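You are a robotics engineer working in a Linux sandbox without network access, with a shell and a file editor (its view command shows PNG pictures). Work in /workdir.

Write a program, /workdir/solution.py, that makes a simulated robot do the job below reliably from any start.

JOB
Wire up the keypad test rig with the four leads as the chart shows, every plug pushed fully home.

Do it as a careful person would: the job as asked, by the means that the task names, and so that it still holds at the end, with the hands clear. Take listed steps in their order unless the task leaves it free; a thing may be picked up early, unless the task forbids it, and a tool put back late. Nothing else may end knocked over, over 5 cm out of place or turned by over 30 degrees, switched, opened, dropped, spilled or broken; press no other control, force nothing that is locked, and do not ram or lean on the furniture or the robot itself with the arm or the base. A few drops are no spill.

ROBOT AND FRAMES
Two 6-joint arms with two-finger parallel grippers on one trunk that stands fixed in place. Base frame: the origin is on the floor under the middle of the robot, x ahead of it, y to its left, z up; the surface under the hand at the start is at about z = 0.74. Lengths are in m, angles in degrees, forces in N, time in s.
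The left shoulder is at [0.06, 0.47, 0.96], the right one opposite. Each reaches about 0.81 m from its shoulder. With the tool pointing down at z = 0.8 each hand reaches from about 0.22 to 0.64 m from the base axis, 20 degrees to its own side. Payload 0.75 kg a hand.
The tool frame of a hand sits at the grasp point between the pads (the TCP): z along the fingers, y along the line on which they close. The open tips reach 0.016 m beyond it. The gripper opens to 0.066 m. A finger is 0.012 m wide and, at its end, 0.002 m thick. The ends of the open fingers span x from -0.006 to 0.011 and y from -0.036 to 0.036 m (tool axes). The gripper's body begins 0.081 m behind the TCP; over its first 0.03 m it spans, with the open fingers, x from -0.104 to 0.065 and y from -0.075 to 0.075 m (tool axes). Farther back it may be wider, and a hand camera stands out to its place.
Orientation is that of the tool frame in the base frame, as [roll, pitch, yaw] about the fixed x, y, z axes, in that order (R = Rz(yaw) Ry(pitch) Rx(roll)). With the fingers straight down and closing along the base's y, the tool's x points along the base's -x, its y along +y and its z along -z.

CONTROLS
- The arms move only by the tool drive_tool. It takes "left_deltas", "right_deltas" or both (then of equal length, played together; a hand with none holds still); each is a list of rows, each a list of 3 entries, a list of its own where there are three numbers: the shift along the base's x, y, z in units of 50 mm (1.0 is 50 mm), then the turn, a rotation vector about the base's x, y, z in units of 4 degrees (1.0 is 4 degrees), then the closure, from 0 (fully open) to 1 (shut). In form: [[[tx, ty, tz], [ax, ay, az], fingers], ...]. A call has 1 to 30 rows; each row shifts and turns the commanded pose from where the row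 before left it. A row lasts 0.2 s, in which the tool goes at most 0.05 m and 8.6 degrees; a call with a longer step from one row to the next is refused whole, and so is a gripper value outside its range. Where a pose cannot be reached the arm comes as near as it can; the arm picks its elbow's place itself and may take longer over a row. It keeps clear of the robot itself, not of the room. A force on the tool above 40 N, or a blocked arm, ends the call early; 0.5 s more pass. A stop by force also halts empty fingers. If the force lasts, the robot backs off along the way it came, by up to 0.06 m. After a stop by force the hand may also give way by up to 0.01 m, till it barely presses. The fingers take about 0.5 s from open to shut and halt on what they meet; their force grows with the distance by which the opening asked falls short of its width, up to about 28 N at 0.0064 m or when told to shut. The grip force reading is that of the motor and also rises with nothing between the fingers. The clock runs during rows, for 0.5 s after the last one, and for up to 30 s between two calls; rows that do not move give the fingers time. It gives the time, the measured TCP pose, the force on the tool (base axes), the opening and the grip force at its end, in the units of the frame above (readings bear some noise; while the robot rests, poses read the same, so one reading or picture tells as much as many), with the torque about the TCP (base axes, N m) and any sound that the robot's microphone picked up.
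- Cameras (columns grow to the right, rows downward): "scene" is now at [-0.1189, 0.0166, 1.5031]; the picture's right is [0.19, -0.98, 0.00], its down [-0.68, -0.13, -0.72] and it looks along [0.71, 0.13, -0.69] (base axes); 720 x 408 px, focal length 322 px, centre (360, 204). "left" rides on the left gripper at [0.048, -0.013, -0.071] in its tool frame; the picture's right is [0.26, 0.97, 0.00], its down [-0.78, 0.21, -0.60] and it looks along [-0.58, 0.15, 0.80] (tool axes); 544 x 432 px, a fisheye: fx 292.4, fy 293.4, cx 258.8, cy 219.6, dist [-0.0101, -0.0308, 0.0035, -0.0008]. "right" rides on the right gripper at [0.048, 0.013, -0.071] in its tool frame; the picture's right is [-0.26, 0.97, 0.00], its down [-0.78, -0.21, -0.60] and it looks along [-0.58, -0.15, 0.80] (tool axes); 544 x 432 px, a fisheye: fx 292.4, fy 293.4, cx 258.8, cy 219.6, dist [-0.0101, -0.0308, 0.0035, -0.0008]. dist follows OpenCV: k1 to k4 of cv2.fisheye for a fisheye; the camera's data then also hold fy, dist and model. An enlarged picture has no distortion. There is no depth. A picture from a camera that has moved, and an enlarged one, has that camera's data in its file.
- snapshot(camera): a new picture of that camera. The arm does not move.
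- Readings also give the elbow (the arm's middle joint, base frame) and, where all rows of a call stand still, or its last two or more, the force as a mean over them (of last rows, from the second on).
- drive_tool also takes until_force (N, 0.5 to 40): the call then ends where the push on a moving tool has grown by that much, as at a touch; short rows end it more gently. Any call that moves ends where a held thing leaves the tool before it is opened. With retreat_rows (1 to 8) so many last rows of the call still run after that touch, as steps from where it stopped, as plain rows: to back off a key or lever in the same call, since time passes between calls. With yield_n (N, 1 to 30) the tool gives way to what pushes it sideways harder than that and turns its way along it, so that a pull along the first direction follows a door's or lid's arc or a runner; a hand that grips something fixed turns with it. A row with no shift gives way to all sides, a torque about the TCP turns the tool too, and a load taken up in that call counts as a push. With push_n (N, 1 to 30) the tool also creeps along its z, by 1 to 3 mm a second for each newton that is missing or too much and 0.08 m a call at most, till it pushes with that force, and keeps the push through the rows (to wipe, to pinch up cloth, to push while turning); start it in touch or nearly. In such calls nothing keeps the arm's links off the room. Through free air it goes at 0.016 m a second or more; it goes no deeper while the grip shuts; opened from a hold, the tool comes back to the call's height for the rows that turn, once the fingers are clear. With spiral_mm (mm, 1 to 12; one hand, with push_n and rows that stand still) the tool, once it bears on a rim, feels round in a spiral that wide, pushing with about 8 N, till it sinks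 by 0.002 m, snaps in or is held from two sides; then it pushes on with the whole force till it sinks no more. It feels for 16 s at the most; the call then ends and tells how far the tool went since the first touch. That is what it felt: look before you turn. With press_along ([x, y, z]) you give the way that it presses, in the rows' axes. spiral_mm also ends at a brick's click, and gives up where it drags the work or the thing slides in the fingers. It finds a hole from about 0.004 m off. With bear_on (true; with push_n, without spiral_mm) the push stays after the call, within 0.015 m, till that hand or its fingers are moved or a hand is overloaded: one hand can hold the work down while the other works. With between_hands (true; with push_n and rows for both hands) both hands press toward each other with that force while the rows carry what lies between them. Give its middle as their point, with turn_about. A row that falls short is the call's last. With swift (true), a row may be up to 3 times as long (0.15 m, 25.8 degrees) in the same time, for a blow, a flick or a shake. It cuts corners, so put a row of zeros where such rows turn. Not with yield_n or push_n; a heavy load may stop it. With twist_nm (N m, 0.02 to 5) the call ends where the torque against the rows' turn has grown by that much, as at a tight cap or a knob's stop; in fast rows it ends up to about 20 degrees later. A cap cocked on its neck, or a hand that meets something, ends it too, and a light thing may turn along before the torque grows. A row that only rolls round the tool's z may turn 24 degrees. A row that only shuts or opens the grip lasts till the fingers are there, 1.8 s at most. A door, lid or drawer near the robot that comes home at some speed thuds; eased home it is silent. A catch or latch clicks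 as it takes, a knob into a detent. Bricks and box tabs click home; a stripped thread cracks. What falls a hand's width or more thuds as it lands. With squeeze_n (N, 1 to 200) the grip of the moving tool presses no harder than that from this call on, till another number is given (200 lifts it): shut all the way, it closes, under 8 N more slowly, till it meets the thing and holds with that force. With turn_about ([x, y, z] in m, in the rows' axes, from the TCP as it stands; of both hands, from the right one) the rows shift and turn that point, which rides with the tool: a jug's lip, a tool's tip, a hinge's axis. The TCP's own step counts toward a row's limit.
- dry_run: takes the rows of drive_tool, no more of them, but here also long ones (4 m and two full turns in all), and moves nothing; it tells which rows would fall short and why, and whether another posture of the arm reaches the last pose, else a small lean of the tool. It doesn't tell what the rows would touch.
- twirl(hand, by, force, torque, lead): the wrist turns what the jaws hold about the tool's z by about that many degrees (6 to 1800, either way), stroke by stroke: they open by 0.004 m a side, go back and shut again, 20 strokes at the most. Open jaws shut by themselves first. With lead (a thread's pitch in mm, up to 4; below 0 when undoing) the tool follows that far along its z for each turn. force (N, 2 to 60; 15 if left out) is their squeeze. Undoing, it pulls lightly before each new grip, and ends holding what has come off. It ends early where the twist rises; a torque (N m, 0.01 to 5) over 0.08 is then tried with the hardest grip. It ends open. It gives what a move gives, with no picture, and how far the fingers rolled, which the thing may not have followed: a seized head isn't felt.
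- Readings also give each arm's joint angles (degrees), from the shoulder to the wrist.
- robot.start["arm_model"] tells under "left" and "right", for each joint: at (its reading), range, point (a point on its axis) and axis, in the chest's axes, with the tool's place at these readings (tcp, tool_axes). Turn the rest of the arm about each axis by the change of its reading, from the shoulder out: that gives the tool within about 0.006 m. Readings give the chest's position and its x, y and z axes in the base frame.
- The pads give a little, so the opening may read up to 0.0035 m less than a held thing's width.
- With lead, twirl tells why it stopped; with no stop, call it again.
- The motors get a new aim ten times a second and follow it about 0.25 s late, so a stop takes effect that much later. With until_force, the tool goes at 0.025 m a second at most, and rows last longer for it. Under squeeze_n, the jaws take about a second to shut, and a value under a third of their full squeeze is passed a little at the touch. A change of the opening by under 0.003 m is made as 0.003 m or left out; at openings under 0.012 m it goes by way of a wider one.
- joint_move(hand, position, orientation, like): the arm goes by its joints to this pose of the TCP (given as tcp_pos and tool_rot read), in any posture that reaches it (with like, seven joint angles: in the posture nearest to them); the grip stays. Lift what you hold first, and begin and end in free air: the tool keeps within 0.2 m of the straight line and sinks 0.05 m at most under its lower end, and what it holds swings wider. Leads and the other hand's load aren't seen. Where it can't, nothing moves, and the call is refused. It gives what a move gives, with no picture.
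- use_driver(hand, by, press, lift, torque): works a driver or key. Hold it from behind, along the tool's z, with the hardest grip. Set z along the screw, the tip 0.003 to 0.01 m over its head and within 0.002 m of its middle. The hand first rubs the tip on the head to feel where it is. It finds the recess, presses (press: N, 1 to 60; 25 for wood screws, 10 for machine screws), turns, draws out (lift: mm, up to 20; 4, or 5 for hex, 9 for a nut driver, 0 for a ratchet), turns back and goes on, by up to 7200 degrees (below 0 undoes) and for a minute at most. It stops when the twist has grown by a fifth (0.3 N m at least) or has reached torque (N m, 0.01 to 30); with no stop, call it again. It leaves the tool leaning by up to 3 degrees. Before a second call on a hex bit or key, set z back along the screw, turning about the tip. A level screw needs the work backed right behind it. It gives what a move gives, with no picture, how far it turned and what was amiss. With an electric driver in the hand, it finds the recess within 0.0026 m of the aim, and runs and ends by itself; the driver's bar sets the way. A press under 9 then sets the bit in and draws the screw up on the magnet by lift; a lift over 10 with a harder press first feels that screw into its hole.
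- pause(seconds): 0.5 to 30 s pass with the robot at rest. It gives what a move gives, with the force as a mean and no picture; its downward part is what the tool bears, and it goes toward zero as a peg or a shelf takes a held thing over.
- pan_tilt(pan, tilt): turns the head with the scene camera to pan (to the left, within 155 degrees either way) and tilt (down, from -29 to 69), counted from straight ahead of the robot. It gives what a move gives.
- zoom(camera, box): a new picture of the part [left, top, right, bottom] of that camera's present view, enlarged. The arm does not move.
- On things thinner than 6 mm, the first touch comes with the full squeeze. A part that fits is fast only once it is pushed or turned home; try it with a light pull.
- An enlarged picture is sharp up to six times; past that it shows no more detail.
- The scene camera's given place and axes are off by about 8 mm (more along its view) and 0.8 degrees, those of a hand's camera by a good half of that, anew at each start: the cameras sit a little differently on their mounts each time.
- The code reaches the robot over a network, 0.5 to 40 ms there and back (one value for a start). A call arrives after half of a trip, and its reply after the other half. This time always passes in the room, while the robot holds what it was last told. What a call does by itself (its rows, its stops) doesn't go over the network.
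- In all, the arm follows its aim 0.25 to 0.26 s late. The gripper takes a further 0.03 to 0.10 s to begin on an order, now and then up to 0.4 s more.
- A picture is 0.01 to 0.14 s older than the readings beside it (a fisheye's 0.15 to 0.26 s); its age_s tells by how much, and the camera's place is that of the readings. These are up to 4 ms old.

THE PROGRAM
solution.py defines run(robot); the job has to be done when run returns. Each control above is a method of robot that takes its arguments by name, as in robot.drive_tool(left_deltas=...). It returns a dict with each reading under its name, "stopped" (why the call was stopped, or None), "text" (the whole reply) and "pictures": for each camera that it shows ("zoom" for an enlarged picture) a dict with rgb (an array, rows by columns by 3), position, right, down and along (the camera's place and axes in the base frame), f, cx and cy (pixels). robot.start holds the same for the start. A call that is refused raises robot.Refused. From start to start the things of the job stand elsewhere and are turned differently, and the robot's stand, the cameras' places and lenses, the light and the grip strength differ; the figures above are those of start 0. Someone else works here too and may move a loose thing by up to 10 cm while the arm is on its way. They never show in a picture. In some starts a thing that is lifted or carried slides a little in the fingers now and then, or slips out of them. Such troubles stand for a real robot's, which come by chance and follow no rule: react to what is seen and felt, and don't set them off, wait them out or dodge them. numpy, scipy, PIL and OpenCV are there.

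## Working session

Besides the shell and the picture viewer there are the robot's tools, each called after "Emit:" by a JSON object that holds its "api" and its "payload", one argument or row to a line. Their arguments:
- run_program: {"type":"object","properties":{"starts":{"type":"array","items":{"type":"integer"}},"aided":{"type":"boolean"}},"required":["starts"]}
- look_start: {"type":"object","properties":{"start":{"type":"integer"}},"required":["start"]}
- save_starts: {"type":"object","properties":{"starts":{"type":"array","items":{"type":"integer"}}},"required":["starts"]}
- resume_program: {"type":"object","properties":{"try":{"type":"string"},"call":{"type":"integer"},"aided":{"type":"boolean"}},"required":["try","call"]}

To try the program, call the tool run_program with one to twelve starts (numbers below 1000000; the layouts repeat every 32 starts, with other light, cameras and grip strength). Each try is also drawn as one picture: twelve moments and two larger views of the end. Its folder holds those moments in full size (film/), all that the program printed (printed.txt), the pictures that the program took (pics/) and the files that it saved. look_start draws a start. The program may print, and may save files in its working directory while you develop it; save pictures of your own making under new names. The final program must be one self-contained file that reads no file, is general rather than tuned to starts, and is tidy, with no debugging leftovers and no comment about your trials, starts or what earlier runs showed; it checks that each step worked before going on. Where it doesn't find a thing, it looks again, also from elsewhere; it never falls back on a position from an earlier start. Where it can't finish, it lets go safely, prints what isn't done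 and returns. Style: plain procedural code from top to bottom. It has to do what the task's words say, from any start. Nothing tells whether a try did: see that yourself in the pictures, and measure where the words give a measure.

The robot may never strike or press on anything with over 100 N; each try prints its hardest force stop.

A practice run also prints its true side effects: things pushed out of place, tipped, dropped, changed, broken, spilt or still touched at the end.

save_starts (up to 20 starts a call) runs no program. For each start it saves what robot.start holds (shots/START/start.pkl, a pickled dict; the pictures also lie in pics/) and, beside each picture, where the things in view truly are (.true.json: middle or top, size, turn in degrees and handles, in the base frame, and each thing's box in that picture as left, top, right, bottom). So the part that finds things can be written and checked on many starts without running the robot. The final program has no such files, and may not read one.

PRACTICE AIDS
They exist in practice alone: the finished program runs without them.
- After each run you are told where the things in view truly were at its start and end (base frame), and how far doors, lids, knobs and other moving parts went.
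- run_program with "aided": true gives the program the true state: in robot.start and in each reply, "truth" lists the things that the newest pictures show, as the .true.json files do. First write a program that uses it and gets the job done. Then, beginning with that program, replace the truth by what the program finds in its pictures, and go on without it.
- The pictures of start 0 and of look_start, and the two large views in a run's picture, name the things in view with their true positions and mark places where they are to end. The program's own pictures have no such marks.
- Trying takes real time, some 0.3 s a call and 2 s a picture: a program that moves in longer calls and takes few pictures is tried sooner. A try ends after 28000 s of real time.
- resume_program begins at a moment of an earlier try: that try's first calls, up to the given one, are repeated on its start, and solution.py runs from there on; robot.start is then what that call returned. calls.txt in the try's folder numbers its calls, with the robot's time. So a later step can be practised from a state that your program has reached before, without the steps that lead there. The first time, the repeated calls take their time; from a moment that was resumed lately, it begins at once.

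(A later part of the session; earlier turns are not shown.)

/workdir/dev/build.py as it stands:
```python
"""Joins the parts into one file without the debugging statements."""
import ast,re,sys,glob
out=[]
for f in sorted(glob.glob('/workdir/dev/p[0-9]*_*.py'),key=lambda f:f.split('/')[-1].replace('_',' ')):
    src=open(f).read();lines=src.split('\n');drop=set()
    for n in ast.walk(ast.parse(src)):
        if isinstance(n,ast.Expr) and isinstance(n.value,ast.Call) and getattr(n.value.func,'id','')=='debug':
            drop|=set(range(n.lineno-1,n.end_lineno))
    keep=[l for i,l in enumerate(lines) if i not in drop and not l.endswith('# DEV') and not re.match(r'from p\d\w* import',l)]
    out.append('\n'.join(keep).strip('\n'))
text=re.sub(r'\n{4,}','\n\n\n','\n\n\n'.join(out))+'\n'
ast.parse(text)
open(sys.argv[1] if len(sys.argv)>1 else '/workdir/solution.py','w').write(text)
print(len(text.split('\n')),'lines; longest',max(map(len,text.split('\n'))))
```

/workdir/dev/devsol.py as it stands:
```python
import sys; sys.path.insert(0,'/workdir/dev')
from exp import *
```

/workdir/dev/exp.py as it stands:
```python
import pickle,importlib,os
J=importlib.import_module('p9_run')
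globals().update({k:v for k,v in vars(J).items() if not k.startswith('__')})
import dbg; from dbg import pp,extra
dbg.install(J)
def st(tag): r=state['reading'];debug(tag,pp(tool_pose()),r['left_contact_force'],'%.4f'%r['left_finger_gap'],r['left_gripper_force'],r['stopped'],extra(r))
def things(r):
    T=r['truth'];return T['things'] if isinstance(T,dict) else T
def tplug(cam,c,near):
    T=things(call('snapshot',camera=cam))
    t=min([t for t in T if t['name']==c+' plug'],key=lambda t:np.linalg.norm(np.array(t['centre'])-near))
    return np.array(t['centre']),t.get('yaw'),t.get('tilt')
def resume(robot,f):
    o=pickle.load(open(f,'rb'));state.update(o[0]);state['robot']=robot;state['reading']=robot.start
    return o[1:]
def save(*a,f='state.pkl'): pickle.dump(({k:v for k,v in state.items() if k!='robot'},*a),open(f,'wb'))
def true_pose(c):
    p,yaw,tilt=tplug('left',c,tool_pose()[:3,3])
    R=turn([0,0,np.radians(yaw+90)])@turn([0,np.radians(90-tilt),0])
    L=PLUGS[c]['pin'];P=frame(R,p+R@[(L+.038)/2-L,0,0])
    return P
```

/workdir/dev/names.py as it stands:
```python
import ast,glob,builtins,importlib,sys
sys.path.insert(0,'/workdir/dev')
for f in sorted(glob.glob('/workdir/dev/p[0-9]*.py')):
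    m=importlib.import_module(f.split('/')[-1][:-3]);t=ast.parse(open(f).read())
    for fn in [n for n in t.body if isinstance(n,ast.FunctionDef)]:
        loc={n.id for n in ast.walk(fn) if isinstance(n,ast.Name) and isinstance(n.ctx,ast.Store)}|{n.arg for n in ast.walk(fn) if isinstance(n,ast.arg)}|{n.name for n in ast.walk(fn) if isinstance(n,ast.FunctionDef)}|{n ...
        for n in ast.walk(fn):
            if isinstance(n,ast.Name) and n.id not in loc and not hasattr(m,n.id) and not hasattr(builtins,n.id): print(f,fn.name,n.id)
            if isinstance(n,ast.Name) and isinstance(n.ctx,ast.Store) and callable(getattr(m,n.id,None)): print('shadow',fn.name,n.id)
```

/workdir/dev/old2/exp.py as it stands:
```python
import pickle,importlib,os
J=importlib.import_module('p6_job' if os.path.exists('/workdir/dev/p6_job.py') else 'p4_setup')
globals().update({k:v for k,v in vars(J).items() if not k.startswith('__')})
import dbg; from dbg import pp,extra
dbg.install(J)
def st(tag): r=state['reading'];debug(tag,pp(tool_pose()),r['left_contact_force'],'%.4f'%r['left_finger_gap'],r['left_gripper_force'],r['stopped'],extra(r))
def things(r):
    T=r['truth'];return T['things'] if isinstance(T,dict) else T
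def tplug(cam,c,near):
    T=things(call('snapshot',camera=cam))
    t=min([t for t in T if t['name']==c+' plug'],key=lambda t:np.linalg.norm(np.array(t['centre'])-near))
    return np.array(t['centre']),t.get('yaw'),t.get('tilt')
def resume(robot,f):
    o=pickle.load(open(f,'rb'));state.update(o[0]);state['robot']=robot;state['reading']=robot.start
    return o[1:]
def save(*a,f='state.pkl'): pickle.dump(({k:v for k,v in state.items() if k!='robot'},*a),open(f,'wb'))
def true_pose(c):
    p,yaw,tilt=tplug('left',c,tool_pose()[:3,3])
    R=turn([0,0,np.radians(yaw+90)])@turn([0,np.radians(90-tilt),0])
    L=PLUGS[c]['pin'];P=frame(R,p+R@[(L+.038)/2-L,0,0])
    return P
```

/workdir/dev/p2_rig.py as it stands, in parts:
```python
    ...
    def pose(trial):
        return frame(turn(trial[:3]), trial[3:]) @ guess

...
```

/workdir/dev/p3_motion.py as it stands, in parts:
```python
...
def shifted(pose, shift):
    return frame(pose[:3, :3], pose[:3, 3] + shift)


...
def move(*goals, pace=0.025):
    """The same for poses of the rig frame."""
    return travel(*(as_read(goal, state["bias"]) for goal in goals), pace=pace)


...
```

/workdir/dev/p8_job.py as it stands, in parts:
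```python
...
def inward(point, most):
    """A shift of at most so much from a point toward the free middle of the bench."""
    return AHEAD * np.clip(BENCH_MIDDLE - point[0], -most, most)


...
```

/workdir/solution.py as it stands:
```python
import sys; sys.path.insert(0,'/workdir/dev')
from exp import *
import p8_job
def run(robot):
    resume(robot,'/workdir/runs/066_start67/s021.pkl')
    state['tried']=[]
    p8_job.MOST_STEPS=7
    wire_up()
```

```bash
cd /workdir/dev; cat p5_plan.py p6_plug.py
```

```text
from p4_setup import *

BENCH_MIDDLE = -0.14  # x in the rig frame
CABLE_GAP = 0.022
TRAVEL_Z = 0.115
CARRY_HEIGHT = 0.075
PLATFORM_EDGE, PLATFORM_TOP = 0.18, 0.84
# Rail, camera, motor with wrist, and sensor housing: lower and upper corners in the tool frame.
HAND_BLOCKS = [([-0.02, -0.076, -0.104], [0.032, 0.076, -0.078]), ([0.043, -0.03, -0.095], [0.067, -0.006, -0.071]),
               ([-0.04, -0.04, -0.22], [0.04, 0.04, -0.104]), ([-0.11, -0.022, -0.145], [-0.06, 0.022, -0.105])]


def block_edges(low, high):
    axes = [np.linspace(a, b, int((b - a) / 0.008) + 2) for a, b in zip(low, high)]
    points = np.stack(np.meshgrid(*axes), -1).reshape(-1, 3)
    return points[(np.isclose(points, low) | np.isclose(points, high)).sum(1) >= 2]


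@functools.lru_cache(maxsize=None)
def hand_points(gap):
    fingers = [finger_slice(gap, side, back) for side in (-1, 1) for back in np.arange(0, 0.07, 0.0085)]
    knuckles = ([-0.005, -gap / 2 - 0.036, -0.07], [0.03, gap / 2 + 0.036, -0.03])
    return np.vstack(fingers + [block_edges(*block) for block in HAND_BLOCKS + [knuckles]])


def obstacles():
    """Lower and upper corners, in the rig frame, of the boxes, what stands on them, the wall, the robot and seated plugs."""
    blocks = [([0, middle - width / 2, -1], [BOX_DEPTH, middle + width / 2, lid]) for middle, width, lid, *_ in BOXES]
    blocks += [([0.015, -0.115, -1], [BOX_DEPTH, 0.115, 0.085]), ([-1, 0.54, -1], [1, 1, 1])]
    rig = local_bias([0, 0.1, 0])
    blocks += [([-1, -1, -1], [PLATFORM_EDGE + 0.01 - rig[0, 3], 1, PLATFORM_TOP + 0.01 - rig[2, 3]])]
    blocks += [([-0.05, SOCKETS[name] - 0.008, -0.012], [0, SOCKETS[name] + 0.008, 0.007]) for name in state["seated"]]
    return np.array(blocks)


def wrist_turn(tool):
    """How far the hand is turned from the arm's bearing at this pose of the rig frame."""
    pose = as_read(tool, local_bias(tool[:3, 3]))
    bearing = posture(pose)[0]
    return aim_angles(pose, bearing)[0] - bearing


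def usable(tool, gap, blocks):
    """Whether the arm reaches this pose of the rig frame, with the hand clear of everything."""
    _, distance, bend = posture(as_read(tool, local_bias(tool[:3, 3])))
    if not (0.17 < distance < REACH - 0.004 and 8 < bend < 117 and abs(wrist_turn(tool)) < 162):
        return False
    points = apply(tool, hand_points(gap))
    return np.maximum(blocks[:, :1] - points, points - blocks[:, 1:]).max(2).min() > 0.008


def grasp_gap(colour):
    return 2 * PLUGS[colour]["half"][0] + 0.011


def cable_grasp(heading, roll):
    """The tool in the frame of a piece of cable, with the fingers' lower corners at the cable's middle."""
    rotation = aim(heading, 22, roll)
    return frame(rotation, -rotation @ [0.005, 0, 0.016])


def covered(mask, pose, xs, ys):
    """The share of a patch in a pose's plane that a mask of the bench map covers."""
    points = np.stack(np.meshgrid(xs, ys, [0.0]), -1)[:, :, 0]
    return sample(mask, map_cell(apply(pose, points))).mean()


def footprint(plug, rear, front, half):
    """A mask of the bench map for a strip along a plug."""
    corners = map_cell(apply(plug, [[rear, -half, 0], [front, -half, 0], [front, half, 0], [rear, half, 0]]))
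    return cv2.fillConvexPoly(np.zeros(MAP_SIZE, np.float32), np.round(corners).astype(np.int32), 1)


def plan_grasp(colour, plug, tilt, clutter, blocks):
    """The best way to take a plug so that it can be pushed home: its cost and the tool in the plug's frame."""
    gap = grasp_gap(colour)
    rolls = (0, 8, -8, 16, -16) + (() if PLUGS[colour]["flat"] else (22, -22))
    hemmed = covered(clutter, plug, np.arange(-0.025, -0.006, 0.001), np.arange(-gap / 2 - 0.002, gap / 2 + 0.0025, 0.001))
    crossed = covered(clutter, plug, np.arange(-0.04, 0.014, 0.001), np.arange(-0.01, 0.0105, 0.001))
    for swing, roll in sorted(itertools.product((0, 8, -8, 15, -15), rolls), key=lambda pair: np.hypot(*pair)):
        grasp = grasp_pose(tilt, swing, roll)
        if usable(plug @ grasp, gap + 0.006, blocks):
            return np.hypot(swing, roll) / 8 + min(150 * hemmed, 9) + min(50 * crossed, 2), grasp
    return None


def suited_grasp(colour, plug, grasp):
    """The tool's pose for a planned grasp, leant to suit a flat plug that doesn't lie flat; None if it can't be."""
    tilt, planned = aim_angles(grasp)[1:]
    roll = np.degrees(np.arctan2(plug[2, 1], plug[2, 2]))
    level, faces = nudged(plug, [-np.radians(roll), 0, 0, 0, 0, 0]), (roll + 90) % 180 - 90
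    if not PLUGS[colour]["flat"] or abs(faces - planned) < 20:
        return level @ grasp
    ways = []
    for swing, lean, lower in itertools.product((0, 8, -8, 15, -15), range(-42, 43, 6), (0, 4)):
        askew = abs(lean - faces)
        cost = askew if askew < 23 else 100 + abs(askew - 90)  # failing the narrow sides, the broad ones
        if cost < 123:
            ways.append((cost + 0.8 * abs(lean) + abs(swing) + 3 * lower, level @ grasp_pose(tilt - lower, swing, lean)))
    blocks = obstacles()
    return next((tool for _, tool in sorted(ways, key=lambda way: way[0]) if usable(tool, grasp_gap(colour), blocks)), None)


def trace_cable(score, plug):
    """Poses along the cable, 0.01 m apart from the plug's sleeve on, each with its x toward the plug."""
    score = cv2.GaussianBlur(score, (0, 0), 1.2)
    point, heading = apply(plug, [-BODY - SLEEVE, 0, 0]), np.arctan2(plug[1, 0], plug[0, 0])
    bends, poses, hidden = np.radians(np.arange(-48, 49, 4)), [], 0
    while len(poses) < 30 and hidden < 3:
        backs = -np.stack([np.cos(heading + bends), np.sin(heading + bends), 0 * bends], -1)
        seen = sample(score, map_cell(point + backs[:, None] * np.array([0.008, 0.01, 0.013])[:, None])).mean(1)
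        best = np.argmax(seen - 0.15 * np.abs(bends) + 0.15 * (bends == 0) * (seen.max() < 0.2))
        hidden = hidden + 1 if seen[best] < 0.2 else 0
        point, heading = point + 0.01 * backs[best], heading + bends[best]
        poses.append(frame(turn(UP * heading), point))
    return poses[:len(poses) - hidden]


def clearance(mask):
    """For each cell of the bench map, the distance to what a mask covers."""
    return cv2.distanceTransform(np.uint8(mask == 0), cv2.DIST_L2, 3) * np.float32(CELL)


def unit(vectors):
    return vectors / np.maximum(np.linalg.norm(vectors, axis=-1, keepdims=True), 1e-9)


def plan_drag(plug, held_at, length, room, then=None):
    """Places to take the held part of a lead, best first: the cost of where its plug would lie, and the lead's pose."""
    goals = np.stack(np.meshgrid(np.arange(-0.22, -0.09, 0.02), np.arange(-0.2, 0.41, 0.02)), -1).reshape(-1, 2)
    goals = np.vstack([goals, held_at[:2]])
    rear, front = (np.tile(apply(plug, [x, 0, 0])[:2], (len(goals), 1)) for x in (-BODY - SLEEVE, 0))
    for start, end in [(held_at[:2], goals)] + ([] if then is None else [(goals, then[:2])]):
        for share in np.linspace(0, 1, 30):
            hand = start + share * (end - start)
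            rear = hand + unit(rear - hand) * np.minimum(np.linalg.norm(rear - hand, axis=1, keepdims=True), length)
            front = rear + unit(front - rear) * (BODY + SLEEVE)
    axis = unit(front - rear)
    middle = front - axis * BODY / 2
    rig = local_bias([0, 0.1, 0])
    wrist = middle - 0.09 * axis + rig[:2, 3] - SHOULDER[:2]
    cramped = (np.maximum(middle[:, 0] + 0.11, 0) + np.maximum(max(-0.24, 0.3 - rig[0, 3]) - middle[:, 0], 0)
               + np.maximum(np.linalg.norm(wrist, axis=1) - REACH + 0.05, 0) + np.maximum(middle[:, 1] - 0.42, 0)
               + 0.2 * np.maximum(-(unit(wrist) * axis).sum(1) - 0.8, 0))
    free = sample(room, map_cell(middle)[None])[0]
    costs = 100 * (cramped + 0.7 * np.maximum(0.035 - free, 0)) + 5 * np.linalg.norm(goals - held_at[:2], axis=1)
    headings = np.arctan2(*(rear - goals).T[::-1])
    return [(costs[i], frame(turn(UP * headings[i]), [*goals[i], held_at[2]])) for i in np.argsort(costs)]


def plan_draw(colour, name, plug, grasp, far_plug, room, blocks):
    """Where to take a plug on the way to its socket so that the lead's other plug comes to lie well: cost, tool pose."""
    rear = apply(plug, [-BODY - SLEEVE, 0, 0])
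    for cost, goal in plan_drag(far_plug, rear, PLUGS[colour]["cable"] - 0.02, room, state["sockets"][name] - 0.09 * AHEAD):
        tool = shifted(plug @ grasp, goal[:3, 3] - rear + CARRY_HEIGHT * UP)
        if usable(tool, 0.016, blocks):
            return cost, tool
    return 10, None


def note(colour, kind, pose):
    state["tried"].append((colour, kind, pose[:3, 3]))


def tried(colour, kind, pose=None):
    """How often this was noted for a lead since one of its plugs last went home: at a place, or anywhere."""
    return sum(pose is None or np.linalg.norm(pose[:3, 3] - place) < 0.025
               for lead, noted, place in state["tried"] if (lead, noted) == (colour, kind))


def plan_pinch(cable, clutter, blocks):
    """The best way to pinch a piece of cable: cost, the tool in the cable's frame, and the opening of the fingers."""
    ways = itertools.product((0, 180), (0, 20, -20, 40, -40), (0, 12, -12, 22, -22))
    for end, swing, roll in sorted(ways, key=lambda way: np.hypot(way[1], 2.5 * way[2])):
        gap = CABLE_GAP + 0.00025 * abs(swing)
        grasp = cable_grasp(end + swing, roll)
        between = nudged(cable, [0, 0, np.radians(swing), 0, 0, 0])
        if (covered(clutter, between, np.arange(-0.008, 0.0085, 0.001), np.linspace(-1, 1, 35) * (gap / 2 + 0.003)) < 0.005
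                and usable(cable @ grasp, gap, blocks)):
            return np.hypot(swing, 2.5 * roll) / 20, grasp, gap
    return None


def seated_ends(colour):
    return [state["sockets"][name] for name in state["wiring"][colour] if name in state["seated"]]


def plan_tug(colour, plug, score, clutter, room, blocks):
    """The best way to pull a plug free by its cable: cost, the cable's pose, how to pinch it, and the tool's goal."""
    anchors, plans = seated_ends(colour), []
    for count, cable in list(enumerate(trace_cable(score, plug), 1))[1::2]:
        length = 0.01 * count
        spare = PLUGS[colour]["cable"] - length
        pinch = plan_pinch(cable, clutter, blocks) if spare > 0.12 else None
        if pinch is None:
            continue
        effort, grasp, gap = pinch
        level = cable_grasp(180 * round(aim_angles(grasp)[0] / 180), 0)
        for cost, goal in plan_drag(plug, cable[:3, 3], length, room)[:80]:
            slack = all(np.linalg.norm(goal[:3, 3] - anchor) < spare - 0.04 for anchor in anchors)
            if not (slack and 0.035 < np.linalg.norm(difference(cable, goal)[:3]) < (0.14 if anchors else 0.25)):
                continue
            tools = [tool for tool in (goal @ level, goal @ grasp, frame(cable[:3, :3], goal[:3, 3]) @ grasp)
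                     if usable(tool, gap, blocks) and abs(wrist_turn(tool) - wrist_turn(cable @ grasp)) < 120]
            if tools:
                plans.append((cost + effort + 4 * length + 8 * tried(colour, "tug", cable), cable, grasp, gap, tools[0]))
                break
    return min(plans, key=lambda plan: plan[0], default=None)


def plan_lean(colour, pose, blocks):
    """A clear place where the hand can lean far over with a plug and then take it leaning the other way: side, tool pose."""
    ways = []
    for x, y, swing, side in itertools.product(np.arange(-0.2, -0.11, 0.02), np.arange(-0.04, 0.33, 0.03), (0, 25, -25), (-1, 1)):
        place = np.array([x, y, 0.007 - SOCKET_HEIGHT])
        if any(np.linalg.norm(place - anchor) > PLUGS[colour]["cable"] - 0.05 for anchor in seated_ends(colour)):
            continue
        heading = posture(as_read(frame(FINGERS_DOWN, place), local_bias(place)))[0] + swing
        tool = frame(aim(heading, 0, 52 * side), place)
        tool = shifted(tool, UP * (0.006 - SOCKET_HEIGHT - apply(tool, hand_points(0.013))[:, 2].min()))
        if usable(tool, 0.03, blocks) and usable(frame(aim(heading, 22, -30 * side), place), 0.03, blocks):
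            room = min(sample(state["room"], map_cell(place)[None, None])[0, 0], 0.035)
            turning = abs(wrist_turn(tool) - wrist_turn(pose))
            ways.append((10 * np.linalg.norm(place - pose[:3, 3]) - 200 * room + turning / 60 + 2 * tried(colour, side), side, tool))
    return min(ways, key=lambda way: way[0])[1:] if ways else None
from p5_plan import *


def finger_cover(gap):
    """Convex parts, in the tool's frame, that take in the fingers and all beside them."""
    return [np.vstack([part, part + [0.002, 0.05 * np.sign(part[0, 1]), 0]]) for parts in finger_shape(gap) for part in parts]


def see_plug(colour, guess, half, sigma, rolls=(0,)):
    """Looks at a plug with the hand's camera; gives its pose in the rig frame, how well it fits, and the picture."""
    camera = hand_camera()
    guess = inverse(camera) @ guess
    picture = close_up("left", apply(guess, [-0.012, 0, 0]), half)
    score = colour_score(picture["rgb"], state["bench"]["left"], colour)
    shown, hiding = plug_shape(colour)
    pose, share = guess, -1.0
    for roll in rolls:
        rolled = nudged(guess, [np.radians(roll), 0, 0, 0, 0, 0])
        for start in (rolled, spot_shape(picture, score, (shown, hiding), rolled)[0]):
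            fingers = [apply(inverse(start) @ state["mount"], part) for part in finger_cover(finger_gap() - 0.001)]
            fit = fit_shape(picture, score, (shown, hiding + fingers), start, np.array(sigma))
            if fit[1] > share + (0.12 if roll and share > 0.5 else 0.03):
                pose, share = fit
        if share > 0.8 or not PLUGS[colour]["flat"]:
            break
    debug("plug", colour, share, "roll %d" % roll, show=(picture, colour, pose))
    return camera @ pose, share, picture


def holds(colour):
    width = 2 * PLUGS[colour]["half"][0]
    return width - 0.0028 < finger_gap() < width + 0.0015


def holds_on_edge(colour):
    return not holds(colour) and abs(finger_gap() - 2 * PLUGS[colour]["half"][1]) < 0.003


def see_held(colour, held):
    """The pose in the tool's frame of the plug between the fingers (None if it isn't seen), and the picture."""
    twist = 0.03 if PLUGS[colour]["flat"] else 0.001
    for _ in range(3):
        if not holds(colour):
            break
        seen, share, picture = see_plug(colour, tool_pose() @ held, 0.04, [twist, 0.12, 0.03, 0.005, 0.002, 0.005])
        before, held = held, inverse(tool_pose()) @ seen
        debug("  held", pp(grasp_pose(26) @ held))
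        if share > 0.8 or (share > 0.5 and np.linalg.norm(difference(before, held)[:3]) < 0.002):
            return held, picture
    return None, None


def slopes(rgb):
    """Directions of the edges in a picture, much the same however strong the edges are."""
    grey = cv2.GaussianBlur(np.log(cv2.cvtColor(rgb, cv2.COLOR_RGB2GRAY).astype(np.float32) + 25), (0, 0), 0.8)
    slope = np.stack(np.gradient(grey), -1)
    return slope / np.sqrt((slope ** 2).sum(2, keepdims=True) + 0.12 ** 2)


def match_socket(picture, name, colour, held, reach):
    """Matches what shows of a socket and its label between the fingers; gives the likeness and how far off it is."""
    half = PLUGS[colour]["half"]
    pin = block_edges([0, -half[0], -half[1]], [PLUGS[colour]["pin"], half[0], half[1]])
    pin = pin * [1, 0.8, 0.65] if PLUGS[colour]["flat"] else pin * [1, 0.5, 0.5]
    plug = [apply(held, part) for part in plug_shape(colour)[0] + [pin]]
    hidden = silhouette(picture, finger_cover(finger_gap() - 0.001) + plug, state["mount"])
    u, v = np.round(texel(*state["sockets"][name][1:])).astype(int)
    rows, columns = np.mgrid[v - 70:v + 22, u - 50:u + 50]
    pixels = project(picture, apply(inverse(hand_camera()), face_point(np.stack([columns, rows], -1))))
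    shown = cv2.erode(sample(1 - hidden, pixels), np.ones((5, 5))).astype(np.float32)
    seen = slopes(sample(cv2.GaussianBlur(picture["rgb"], (0, 0), 1.8), pixels)) * shown[..., None]
    known = slopes(state["face"][v - 70 - reach:v + 22 + reach, u - 50 - reach:u + 50 + reach])
    energy = cv2.matchTemplate((known ** 2).sum(2), shown, cv2.TM_CCORR) + 20
    likely, shift = peak(cv2.matchTemplate(known, seen, cv2.TM_CCORR) / np.sqrt(energy * ((seen ** 2).sum() + 20)))
    debug("  socket", likely, shift * TEXEL * 1000, keep=(picture, state["bias"], name, colour, held, hand_camera(), finger_gap()))
    return likely, np.r_[0, shift * TEXEL]


def stands_out(picture, name, colour):
    """How far a plug's body stands off its socket, by what has changed in the head's picture; None if it is gone."""
    change = np.abs(picture["rgb"].astype(np.float32) - state["empty"]).max(2)
    score = np.clip(change / np.float32(0.5 * state["bench"]["scene"].max()), 0, 1)
    rig, shape = state["rig_in_head"], plug_shape(colour)
    fits = [fit_shape(picture, score, shape, rig @ seat_pose(name, back, 0),
                      np.array([0.01, 0.02, 0.02, 0.01, 0.0003, 0.0002]), (0.005, 0.003, 0.002)) for back in (0.002, 0.008)]
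    pose = max(fits, key=lambda fit: fit[1])[0]
    filled = score[silhouette(picture, shape[0][:1], pose) > 0] > 0.3
    return -(inverse(rig) @ pose)[0, 3] if filled.sum() > 0.6 * filled.size else None
```

```bash
cd /workdir/dev; cat p7_insert.py p8_job.py p9_run.py
```

```text
from p6_plug import *

STRIDE = 0.0025
DETENT = 0.005  # the last stretch, which takes the firm push
FIRM = 21  # N, the hardest push on a plug
LOOSE = 0.002  # a plug that stands out farther no longer holds


def tip_offset(colour, name, held):
    """Where the held plug's tip lies from the mouth of a socket."""
    return apply(tool_pose() @ held, [PLUGS[colour]["pin"], 0, 0]) - state["sockets"][name]


def line_of_sight(name):
    return unit(state["sockets"][name] + 0.01 * UP - hand_camera()[:3, 3])


def see_mouth(colour, name, held):
    """Looks at the held plug and its socket and corrects the bias; gives the plug in the tool's frame, or None."""
    held, picture = see_held(colour, held)
    if held is not None:
        likely, shift = match_socket(picture, name, colour, held, 12)
        ray = line_of_sight(name)
        if likely > 0.17:
            state["bias"] = shifted(state["bias"], shift - ray * (ray @ shift))
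        debug("  miss", tip_offset(colour, name, held) * 1000, pp(tool_pose() @ held), tip=colour, socket=name)
    return held


def well_held(held):
    """Whether the plug sits in the fingers so that it can be pushed home."""
    if held is None:
        return False
    grasp = inverse(held)
    return 12 < aim_angles(grasp)[1] < 40 and -0.021 < apply(grasp, [0.002, 0, 0.016])[0] < -0.008


def line_up(colour, name, held, roll):
    """Steers the held plug till its tip is just before the socket; gives the plug in the tool's frame, or None."""
    for distance in (0.046, 0.038, 0.031, 0.025, 0.02, 0.016, 0.0125, 0.009):
        if distance > 0.022:
            move(seat_pose(name, PLUGS[colour]["pin"] + distance, roll) @ inverse(held), pace=0.006)
        else:
            drive([np.r_[-(tip_offset(colour, name, held) + distance * AHEAD) * [1, 0.7, 0.7], 0, 0, 0]] + rest(2))
        debug("  at", tip_offset(colour, name, held) * 1000)
        if distance in (0.038, 0.02, 0.009):
            held = see_mouth(colour, name, held)
            if not well_held(held):
                return None
    return held


def spring(held, force):
    """The wind-up of the joints that puts this force on the held plug without canting it."""
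    return wind_up(np.r_[force, np.cross(read_pose()[:3, :3] @ held[:3, 3], force)])


def rocking(colour, held, push, sway):
    """Offsets of the command that lead the plug's rear once round its tip while it is pushed."""
    arm = -read_pose()[:3, :3] @ apply(held, [PLUGS[colour]["pin"], 0, 0])
    offsets = []
    for side in sway * np.vstack([ring(0, 1, 8)[:, [0, 2, 1]], np.zeros(3)]):
        lean = np.cross(side, AHEAD) * np.radians(2)
        offsets.append(np.r_[np.cross(lean, arm), lean] + spring(held, push * AHEAD + 2 * side))
    return np.array(offsets)


def push_home(colour, name, held, target, least_depth, most, sway):
    """Feeds the plug in, rocks it under a growing push till it snaps, and takes the push off; tells whether it snapped."""
    tip, progress, push, snapped = tip_offset(colour, name, held), STRIDE, 0.0, False
    for _ in range(40):
        before = spring(held, push * AHEAD) - np.r_[progress * AHEAD, 0, 0, 0]
        error = target - tip[1:]
        centring = np.r_[0, 0.6 * (error - np.clip(error, -0.0008, 0.0008) * (push > 1 or tip[0] > 0.002)), 0, 0, 0]
        if push < 3:
            push += (STRIDE - progress) / spring(held, AHEAD)[0]
        else:
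            push += 2.0 if sway else 1.0
        offsets = rocking(colour, held, push, sway) if sway and push > 5 else [spring(held, push * AHEAD)]
        reply = drive(np.diff([before, *(offsets + centring[None])], axis=0))
        progress, tip = (tip_offset(colour, name, held) - tip)[0], tip_offset(colour, name, held)
        snapped = "heard: snap" in reply["text"]
        debug("  push", tip * 1000, push, tool_force(), aim_angles(tool_pose()), extra(reply)[:1])
        if reply["stopped"]:
            return snapped
        astray = np.linalg.norm(tip[1:]) > 0.006 or tip[0] > PLUGS[colour]["pin"] + 0.007
        if snapped or astray or push > (most if tip[0] > least_depth else 11):
            break
    debug("* pushed", name, snapped, tip * 1000, push, sway)
    pushes = np.r_[push, [push + 3 * snapped] * 3, np.linspace(push, 0, 6), 0]
    return "heard: snap" in drive(np.diff([spring(held, newtons * AHEAD) for newtons in pushes], axis=0))["text"] or snapped


def press_in(colour, name, held, target, least_depth):
    """Pushes till the plug snaps, once more if it sticks in the hole; tells whether it snapped."""
    for sway in PLUGS[colour]["sway"]:
        snapped = push_home(colour, name, held, target, least_depth, FIRM, sway)
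        if snapped or not max(least_depth, 0.002) < tip_offset(colour, name, held)[0] < PLUGS[colour]["pin"] + 0.005:
            break
    return snapped


def leave_plug(colour):
    set_gap(grasp_gap(colour))
    pose = tool_pose()
    move(shifted(pose, -0.02 * pose[:3, 2]), shifted(pose, -0.07 * pose[:3, 2]), pace=0.01)


def plug_in(colour, name, held):
    """Carries the held plug to its socket and pushes it home; tells whether that worked."""
    state["bias"], pin = state["local"][name], PLUGS[colour]["pin"]
    roll = least_roll(name, state["bias"], inverse(held))
    move(shifted(seat_pose(name, 0.08, roll) @ inverse(held), UP * (CARRY_HEIGHT - SOCKET_HEIGHT + 0.012)), pace=0.02)
    for attempt, target in enumerate(([0, 0.3], [0, 0.3], [0, 1.4], [0, -0.8], [1, 0.3], [-1, 0.3])):
        held = line_up(colour, name, held, roll)
        if held is None:
            break
        debug("  lined", save=(colour, name, held))
        if press_in(colour, name, held, np.array(target) / 1000, pin - DETENT - 0.003 if attempt < 2 else 0):
            state["snapped"][name] = colour
            state["tried"] = [entry for entry in state["tried"] if entry[0] not in (colour, name)]
            leave_plug(colour)
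            return True
        # A tip that met the box early tells what the camera can't: how far off the box is along the line of sight.
        early, ray = np.clip(tip_offset(colour, name, held)[0] + 0.001, -0.005, 0), line_of_sight(name)
        state["bias"] = shifted(state["bias"], early * ray / ray[0])
        for _ in range(12):
            depth = tip_offset(colour, name, held)[0]
            if depth > -0.02:
                move(seat_pose(name, pin - depth + 0.006, roll) @ inverse(held), pace=0.003)
    move(shifted(tool_pose(), -0.04 * AHEAD), pace=0.01)
    return False


def push_again(colour, name, out):
    """Takes hold of a plug that stands out of its socket and pushes it home."""
    state["bias"], grasp = state["local"][name], grasp_pose(state["tilt"][name])
    plug = seat_pose(name, out, least_roll(name, state["bias"], grasp))
    tool = plug @ grasp
    want_gap(grasp_gap(colour) + 0.004)
    move(shifted(tool, 0.03 * UP - 0.09 * tool[:3, 2]), pace=0.03)
    for back in (0.05, 0.035, 0.02, 0.02, 0.01, 0.0, 0.0):
        move(shifted(tool, -back * tool[:3, 2]), pace=0.006)
        if back > 0.015:
            seen, share, _ = see_plug(colour, plug, 0.04, [0.02, 0.03, 0.03, 0.005, 0.005, 0.005])
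            if share > 0.5:
                state["bias"] = shifted(state["bias"], seen[:3, 3] - plug[:3, 3])
    set_gap(0)
    if holds(colour):
        push_home(colour, name, inverse(tool_pose()) @ plug, np.zeros(2), 0, FIRM if out > LOOSE else 9, PLUGS[colour]["sway"][0])
    leave_plug(colour)
from p7_insert import *

MOST_STEPS = 45
POOR = 9  # a step that costs more is done only when a closer look finds no better one


def rise():
    pose = tool_pose()
    return as_read(shifted(pose, UP * max(0.0, TRAVEL_Z - pose[2, 3])), state["bias"])


def check_plugs():
    """Parks the hand and sees which of the plugs that snapped in are still there; gives how far each stands out."""
    travel(rise(), PARKED["left"], pace=0.04)
    if not state["snapped"]:
        return {}
    picture = boxes_picture(state["rig_in_head"])
    outs = {name: stands_out(picture, name, colour) for name, colour in state["snapped"].items()}
    debug("outs", {name: out if out is None else round(out * 1000, 1) for name, out in outs.items()})
    state["seated"] = {name: colour for name, colour in state["snapped"].items() if outs[name] is not None}
    return {name: outs[name] for name in state["seated"]}


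def survey_from_head():
    """Gives, for each colour, where the bench map shows its lead."""
    rig = state["rig_in_head"]
    view = bench_map([close_up("scene", apply(rig, [-0.165, y, -0.04]), 0.175) for y in (-0.18, 0.29)], rig)
    scores = lead_scores(view, state["bench"]["scene"])
    state["room"] = clearance(np.max(list(scores.values()), axis=0) > 0.3)
    debug("survey", map=view)
    return scores


def survey_from_hand(heading):
    """The same for a part of the bench from the hand's camera, which also sees behind the robot's platform."""
    state["bias"] = local_bias([0, 0.1, 0])
    want_gap(OPEN_GAP)
    travel(frame(aim(heading, 0), [0.28, 0.25, 0.95]), pace=0.04)
    view = bench_map([call("snapshot", camera="left")["pictures"]["left"]], inverse(hand_camera()))
    debug("hand survey", map=view)
    return lead_scores(view, state["bench"]["left"])


def inward(point, most):
    """A shift of at most so much from a point toward the free middle of the bench."""
    return AHEAD * np.clip(BENCH_MIDDLE - point[0], -most, most)


def touch_down():
    """Lowers the hand till it bears on the bench; tells whether nothing else stopped it."""
    for _ in range(4):
        height = read_pose()[2, 3]
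        if drive(rest(7), push_n=5, press_along=[0, 0, -1])["stopped"]:
            return False
        debug("  touch", (height - read_pose()[2, 3]) * 1000, tool_pose()[:3, 3] * 1000, tool_force())
        if height - read_pose()[2, 3] < 0.0015:
            break
    return True


def let_go(gap):
    """Opens the fingers where they are and lifts them clear."""
    set_gap(gap)
    pose = tool_pose()
    move(shifted(pose, 0.02 * UP), shifted(pose, inward(pose[:3, 3], 0.025) + 0.07 * UP))


def lay_flat(colour):
    """Leans the hand, which has a plug on its edge, so far to one side that the plug falls flat when it is let go."""
    pose = tool_pose()
    plan = plan_lean(colour, pose, obstacles())
    if plan:
        side, tool = plan
        debug("* step roll", colour, side, pp(tool))
        note(colour, side, pose)
        # The plug goes the last stretch tip first, so that its cable trails straight behind it.
        move(shifted(pose, inward(pose[:3, 3], 0.012) + 0.06 * UP), shifted(tool, 0.06 * UP + 0.03 * tool[:3, 0]), pace=0.015)
        for height in (0.015, 0.004, 0.0):
            move(shifted(tool, height * (UP + tool[:3, 0])), pace=0.008)
        debug("  rolled", pp(tool_pose()), tool_force())
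        set_gap(0.02)
        upright = frame(aim(aim_angles(tool)[0], 0), tool[:3, 3] + 0.07 * UP)
        move(shifted(tool, 0.008 * UP - 0.03 * tool[:3, 2]), upright, pace=0.01)


def pick_plug(colour, plug, grasp):
    """Takes a plug that lies on the bench and lifts it; gives its pose in the tool's frame, or None."""
    state["bias"] = local_bias(plug[:3, 3])
    gap, away, tool = grasp_gap(colour), inward(plug[:3, 3], 0.035), plug @ grasp
    want_gap(0.045)
    move(shifted(tool, away + UP * (TRAVEL_Z - tool[2, 3])), pace=0.04)
    for shift, half, leeway in ((away + 0.055 * UP, 0.06, 0.04), (away / 3 + 0.03 * UP, 0.04, 0.015), (0.019 * UP, 0.035, 0.01)):
        if not move(shifted(tool, shift)):
            return None
        seen, share, _ = see_plug(colour, plug, half, [0.1, 0.06, 0.15, 0.02, 0.02, 0.02], (0, 90, 45, -45))
        debug("  off", pp(inverse(plug) @ seen))
        if share < 0.45 or np.linalg.norm(difference(plug, seen)[:3]) > leeway:
            note(colour, "unseen", plug)
            return None
        plug, tool = seen, suited_grasp(colour, seen, grasp)
        if tool is None:
            return None
        want_gap(gap + 0.004)
    want_gap(gap)
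    for _ in range(2):
        move(shifted(tool, 0.016 * UP), pace=0.01)
    if not (move(shifted(tool, 0.004 * UP), pace=0.004) and touch_down()):
        return None
    debug("  down", pp(inverse(plug) @ tool_pose() @ inverse(grasp)), aim_angles(tool_pose()), tool_force())
    set_gap(0)
    debug("  shut", "%.4f" % finger_gap(), tool_force())
    if not holds(colour):
        if holds_on_edge(colour):
            lay_flat(colour)
        return None
    pose = tool_pose()
    move(shifted(pose, 0.025 * UP), shifted(pose, away + CARRY_HEIGHT * UP), pace=0.015)
    return see_held(colour, inverse(grasp_pose(aim_angles(grasp)[1])))[0]


def put_down(colour):
    """Lays what the fingers may hold on the free middle of the bench and lets go."""
    pose = tool_pose()
    if state["closure"] == 1 and finger_gap() > 0.004 and pose[2, 3] > 0.035 - SOCKET_HEIGHT:
        spot = [BENCH_MIDDLE, max(pose[1, 3], 0.0), 0.03 - SOCKET_HEIGHT]
        move(shifted(pose, inward(pose[:3, 3], 0.04)), frame(aim(*aim_angles(pose)[:2]), spot), pace=0.015)
        touch_down()
    let_go(grasp_gap(colour) + 0.006)


def pull_toward(goal):
    """Shifts the hand toward a point with no more than a light pull, so that it stops where the lead is caught."""
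    for _ in range(8):
        way = goal - tool_pose()[:3, 3]
        distance = np.linalg.norm(way)
        if distance < 0.015:
            return
        drive(rest(min(int(distance / 0.004), 20)), push_n=6, press_along=unit(way).tolist())
        debug("  pull", distance * 1000, (goal - tool_pose()[:3, 3]) * 1000, aim_angles(tool_pose()), tool_force())
        if np.linalg.norm(goal - tool_pose()[:3, 3]) > distance - min(distance / 3, 0.02):
            return


def connect(colour, plug, grasp, name, draw):
    """Takes a plug from the bench to its socket, by way of a pose that draws the lead's other plug into the open."""
    held = pick_plug(colour, plug, grasp)
    if well_held(held) and draw is not None:
        pull_toward(draw[:3, 3])
    if not (well_held(held) and plug_in(colour, name, held)):
        debug("* FAILED")
        put_down(colour)


def see_cable(colour, guess):
    """The pose of a piece of cable, set right across its length by the hand's camera; None if it isn't there."""
    pose = inverse(hand_camera()) @ guess
    picture = close_up("left", pose[:3, 3], 0.05)
    along, across = np.mgrid[-12:13, -35:36] * 0.001
    view = sample(picture["rgb"], project(picture, apply(pose, np.stack([along, across, 0 * along], -1))))
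    score = cv2.GaussianBlur(colour_score(view, state["bench"]["left"], colour), (0, 0), 1.2) - 3 * np.abs(across)
    found = score.max(1) > 0.25
    debug("  cable", found.sum(), show=(picture, np.stack([along[:, 0], across[0, score.argmax(1)], 0 * along[:, 0]], -1)[found], pose))
    if found.sum() < 12:
        return None
    slope, offset = theilslopes(across[0, score.argmax(1)][found], along[found, 0])[:2]
    return nudged(guess, [0, 0, np.clip(np.arctan(slope), -0.2, 0.2), 0, offset, 0])


def pinch_cable(colour, lying, grasp, gap):
    """Sets the fingers on the bench astride a piece of cable and shuts them; tells whether they have it."""
    state["bias"] = local_bias(lying[:3, 3])
    cable, away = shifted(lying, -0.006 * UP), inward(lying[:3, 3], 0.025)
    want_gap(gap + 0.008)
    above = shifted(cable @ grasp, away)
    move(shifted(above, UP * (TRAVEL_Z - above[2, 3])), pace=0.04)
    for shift in (away + 0.045 * UP, away / 3 + 0.024 * UP):
        cable = see_cable(colour, cable) if move(shifted(cable @ grasp, shift)) else None
        if cable is None:
            return False
        want_gap(gap)
    for _ in range(3):
        for _ in range(2):
            move(shifted(cable @ grasp, 0.012 * UP), pace=0.01)
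        if not touch_down():
            return False
        lowest = min(apply(tool_pose(), hand_points(gap))[:, 2])
        cable = see_cable(colour, shifted(cable, UP * (lowest + 0.002 - cable[2, 3])))
        if cable is None:
            return False
        aside = (inverse(cable) @ tool_pose() @ inverse(grasp))[1, 3]
        debug("  aside", aside * 1000, aim_angles(tool_pose()), tool_pose()[:3, 3] * 1000, tool_force())
        if abs(aside) < 0.004:
            break
        move(shifted(tool_pose(), 0.02 * UP), pace=0.01)
    else:
        return False
    set_gap(0.013)
    touch_down()
    drive([wind_up([0, 0, -5, 0, 0, 0]) - np.r_[0.008 * abs(grasp[2, 1]) * UP, 0, 0, 0]])
    debug("  preload", tool_pose()[:3, 3] * 1000, tool_force())
    set_gap(0)
    debug("  cable gap", "%.4f" % finger_gap(), tool_pose()[:3, 3] * 1000, tool_force())
    return 0.0012 < finger_gap() < 0.0047


def tug(colour, cable, grasp, gap, goal):
    """Takes a lead by its cable and draws it to where its plug lies free."""
    if pinch_cable(colour, cable, grasp, gap):
        pose = tool_pose()
        there = shifted(goal, UP * (pose[2, 3] - goal[2, 3]))
        move(shifted(pose, inward(pose[:3, 3], 0.012) + 0.04 * UP), shifted(there, 0.04 * UP), shifted(there, 0.02 * UP),
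             pace=0.012)
        debug("  carried", "%.4f" % finger_gap())
        touch_down()
    else: debug("* FAILED")  # DEV
    let_go(CABLE_GAP)


def lead_steps(colour, scores, plugs, blocks):
    """What can be done for a lead now, each as (cost, action, the action's details)."""
    free = [name for name in state["wiring"][colour] if name not in state["seated"]]
    others = np.float32(np.max([scores[other] for other in PLUGS if other != colour], axis=0) > 0.3)
    for other in PLUGS:
        for plug in plugs[other] if other != colour else []:
            others = np.maximum(others, footprint(plug, -BODY, PLUGS[other]["pin"], 0.005))
    clutter = np.max([others] + [footprint(plug, -BODY, PLUGS[colour]["pin"], 0.005) for plug in plugs[colour]], axis=0)
    room = clearance(others)
    awkward = least_roll(free[-1], state["local"][free[-1]], grasp_pose(26)) < -25
    # Seated plugs would hem in the loose ones that lie just before them.
    hindrance = 3 * sum(plugs[other][0][0, 3] > -0.12 and -0.02 < plugs[other][0][1, 3] - SOCKETS[name] < 0.08
                        for name in free for other in PLUGS if other != colour and plugs[other])
    steps = []
    for index, plug in enumerate(plugs[colour]):
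        name = free[-1] if awkward else free[index]
        own = (scores[colour] > 0.3) * (1 - footprint(plug, -0.055, 0.02, PLUGS[colour]["half"][0] + 0.004))
        plan = plan_grasp(colour, plug, state["tilt"][name], np.maximum(others, own), blocks)
        trouble = POOR
        if plan:
            trouble = plan[0] + 4 * tried(colour, "connect", plug)
            later, draw = (POOR if len(free) == 2 else 0), None
            if len(plugs[colour]) == 2:
                later, draw = plan_draw(colour, name, plug, plan[1], plugs[colour][1 - index], room, blocks)
                later = later / 2 + hindrance + 5 * index
            steps.append((trouble + later, connect, (plug, plan[1], name, draw)))
        tugging = plan_tug(colour, plug, scores[colour], clutter, room, blocks) if trouble > 3.5 else None
        if tugging:
            urgent = len(free) == 2 and index == 0 and not plan
            steps.append((tugging[0] / 2 + (-3 if urgent else 4.5) + 5 * index + 2 * tried(colour, "tug"), tug, tugging[1:]))
    debug("  options", colour, [(plug[:2, 3] * 1000, round(aim_angles(plug @ grasp_pose(0))[0])) for plug in plugs[colour]], hindrance, [(round(float(o[0]), 1), o[1].__name__) for o in steps])
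    return steps


def next_step(scores):
    """The best thing to do now, as (cost, colour, action, details). A begun lead goes first, then those near the boxes."""
    blocks, steps, plugs, doubts = obstacles(), [], {}, {}
    for colour, ends in state["wiring"].items():
        count = sum(name not in state["seated"] for name in ends)
        found = [(30 * max(0.85 - quality, 0) + 3 * tried(colour, "unseen", plug) - quality / 100, plug)
                 for plug, quality in (find_plugs(scores, colour) if count else [])]
        found = sorted(found, key=lambda entry: entry[0])[:count]
        plugs[colour] = sorted((plug for _, plug in found), key=lambda plug: -plug[1, 3])
        doubts[colour] = max((doubt for doubt, _ in found), default=0)
    for colour in PLUGS:
        if plugs[colour]:
            wait = -2 if colour in state["seated"].values() else -40 * np.mean([plug[0, 3] for plug in plugs[colour]])
            wait += tried(colour, "connect") + doubts[colour]
            steps += [(cost + wait, cost + doubts[colour], colour, *step)
                      for cost, *step in lead_steps(colour, scores, plugs, blocks)]
    return min(steps, key=lambda step: step[0])[1:] if steps else (np.inf, None, None, None)


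def wire_up():
    """Looks, does the best step and looks again till all is wired; gives how far each seated plug stands out."""
    outs = check_plugs()
    for _ in range(MOST_STEPS):
        all_in = len(outs) == 2 * len(PLUGS)
        loose = [name for name, out in outs.items() if (out > LOOSE and tried(name, "push") < 3)
                 or (all_in and out > PLUGS[state["seated"][name]]["play"] and not tried(name, "push"))]
        if loose:
            name = loose[0]
            debug("* step again", name, outs[name] * 1000)
            note(name, "push", seat_pose(name, outs[name], 0))
            push_again(state["seated"][name], name, outs[name])
        elif all_in:
            break
        else:
            step = next_step(survey_from_head())
            for heading in (90, -90, 0):
                if step[0] > POOR:
                    step = min(step, next_step(survey_from_hand(heading)), key=lambda step: step[0])
            cost, colour, action, details = step
            if action is None:
                return check_plugs()
            debug("* step", colour, action.__name__, cost, details[0][:2, 3] * 1000, aim_angles(details[1]), details[2], None if details[3] is None else details[3][:2, 3] * 1000)
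            note(colour, action.__name__, details[0])
            action(colour, *details)
        outs = check_plugs()
    return outs
from p8_job import *


def run(robot):
    try:
        if not begin(robot):
            print("Not done: the boxes or the chart could not be made out, so nothing is wired.")
            return
        outs = wire_up()
    except robot.Refused as refusal:
        print("Not done: the robot refused a call:", refusal)
        set_gap(CABLE_GAP)
        return
    for colour, ends in state["wiring"].items():
        for name in ends:
            if outs.get(name, np.inf) > LOOSE:
                print(f"Not done: the {colour} lead is not home in {name}.")
```

```bash
cd /workdir/dev; mkdir -p old8; cp p*.py old8/; python - <<'E'
s=open('p8_job.py').read()
s=s.replace("""        move(shifted(pose, inward(pose[:3, 3], 0.012) + 0.04 * UP), shifted(there, 0.04 * UP), shifted(there, 0.02 * UP),
             pace=0.012)""","""        move(shifted(pose, inward(pose[:3, 3], 0.012) + 0.03 * UP), shifted(there, 0.03 * UP), shifted(there, 0.018 * UP),
             pace=0.012)""")
open('p8_job.py','w').write(s)
E
python names.py; python build.py; cat s.sh
```

```text
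1526 lines; longest 133
#!/bin/bash
# one line of steps for each run
for f in /workdir/runs/$1*/log.txt; do echo -n "$(basename $(dirname $f)): "; grep -a "\* \|STOP\|outs" $f | python3 -c "
import sys,re
o=[];last=''
for l in sys.stdin:
    w=l.split()
    if 'outs' in l:
        last=re.sub(r'np.float64|[()\'{}]','',l.split('outs')[1].strip())
        if 'None' in l: o.append('GONE')
    elif 'STOP' in l: o.append('STOP@'+w[0])
    elif 'FAILED' in l: o.append('X@%.0f'%float(w[0]))
    elif 'again' in l: o.append('again:'+w[4])
    elif 'step' in l: o.append(w[3][0]+('-tug' if w[4]=='tug' else ''))
    elif 'pushed' in l: o.append(('(%.0f)' if 'True' in l else '(no %.0f)')%float(w[-2]))
print(' '.join(o).replace(' (','('),'|',last)
"; done
```

Emit:
{"api": "run_program", "payload": {
  "starts": [72,73]
}}

```text
start 72: the program ran to its end; ended at 657 s after 509 calls; force stops 0; side effects: none; picture: runs/068_start72/film.png
truly, at the start (base frame, m): red lead middle [0.461, 0.152, 0.743]; red plug middle [0.49, 0.331, 0.746], turned -9.0 degrees; red plug middle [0.431, -0.027, 0.746], turned 171.0 degrees; yellow lead middle [0.398, 0.156, 0.743]; yellow plug middle [0.418, 0.394, 0.746], turned -4.0 degrees; yellow plug middle [0.356, -0.077, 0.747], turned 162.0 degrees; green lead middle [0.34, 0.229, 0.746]; green plug middle [0.309, 0.462, 0.746], turned -161.0 degrees; green plug middle [0.335, -0.009, 0.746], turned 1.0 degrees; blue lead middle [0.367, 0.068, 0.742]; blue plug middle [0.31, 0.336, 0.746], turned 12.0 degrees; blue plug middle [0.419, -0.2, 0.746], turned -169.0 degrees
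truly, at the end (base frame, m): red lead middle [0.426, 0.027, 0.777]; red plug middle [0.51, -0.053, 0.785], turned -94.0 degrees; red plug middle [0.511, 0.038, 0.785], turned -90.0 degrees; yellow lead middle [0.396, 0.252, 0.758]; yellow plug middle [0.512, 0.339, 0.785], turned -90.0 degrees; yellow plug middle [0.512, 0.193, 0.785], turned -90.0 degrees; green lead middle [0.401, 0.204, 0.763]; green plug middle [0.513, 0.287, 0.785], turned -90.0 degrees; green plug middle [0.513, 0.089, 0.785], turned -86.0 degrees; blue lead middle [0.396, 0.294, 0.76]; blue plug middle [0.512, 0.443, 0.785], turned -91.0 degrees; blue plug middle [0.512, 0.141, 0.785], turned -90.0 degrees; top frame middle [0.46, -0.392, 0.761], turned -90.0 degrees; green membrane middle [0.46, -0.48, 0.757], turned -90.0 degrees; parts rest middle [0.46, -0.48, 0.748], turned -90.0 degrees; blue dome sheet middle [0.46, -0.568, 0.759], turned -90.0 degrees

start 73: the program ran to its end; ended at 696 s after 515 calls; force stops 0; side effects: none; picture: runs/068_start73/film.png
truly, at the start (base frame, m): red lead middle [0.427, 0.087, 0.743]; red plug middle [0.405, 0.268, 0.746], turned 7.0 degrees; red plug middle [0.449, -0.093, 0.746], turned -173.0 degrees; yellow lead middle [0.335, -0.015, 0.743]; yellow plug middle [0.334, 0.223, 0.746], turned 0.0 degrees; yellow plug middle [0.335, -0.254, 0.746], turned -180.0 degrees; green lead middle [0.378, 0.141, 0.743]; green plug middle [0.349, 0.378, 0.746], turned 7.0 degrees; green plug middle [0.408, -0.096, 0.746], turned -173.0 degrees; blue lead middle [0.284, 0.14, 0.742]; blue plug middle [0.311, 0.412, 0.746], turned -6.0 degrees; blue plug middle [0.255, -0.132, 0.746], turned 174.0 degrees; wiring chart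 middle [0.759, 0.1, 0.99], turned -90.0 degrees
truly, at the end (base frame, m): red lead middle [0.374, -0.029, 0.767]; red plug middle [0.46, -0.103, 0.785], turned -93.0 degrees; red plug middle [0.461, -0.013, 0.785], turned -91.0 degrees; yellow lead middle [0.345, 0.235, 0.762]; yellow plug middle [0.462, 0.289, 0.785], turned -90.0 degrees; yellow plug middle [0.462, 0.143, 0.785], turned -90.0 degrees; green lead middle [0.355, 0.164, 0.761]; green plug middle [0.463, 0.237, 0.785], turned -90.0 degrees; green plug middle [0.463, 0.039, 0.785], turned -89.0 degrees; blue lead middle [0.342, 0.253, 0.758]; blue plug middle [0.462, 0.393, 0.785], turned -90.0 degrees; blue plug middle [0.462, 0.091, 0.785], turned -90.0 degrees; top frame middle [0.41, -0.442, 0.761], turned -90.0 degrees; green membrane middle [0.41, -0.53, 0.757], turned -90.0 degrees; parts rest middle [0.41, -0.53, 0.748], turned -90.0 degrees; blue dome sheet middle [0.41, -0.618, 0.759], turned -90.0 degrees
```

```bash
cp /workdir/solution.py /workdir/dev/built_068.txt; cp /workdir/dev/devsol.py /workdir/solution.py
```

```text
(no output)
```

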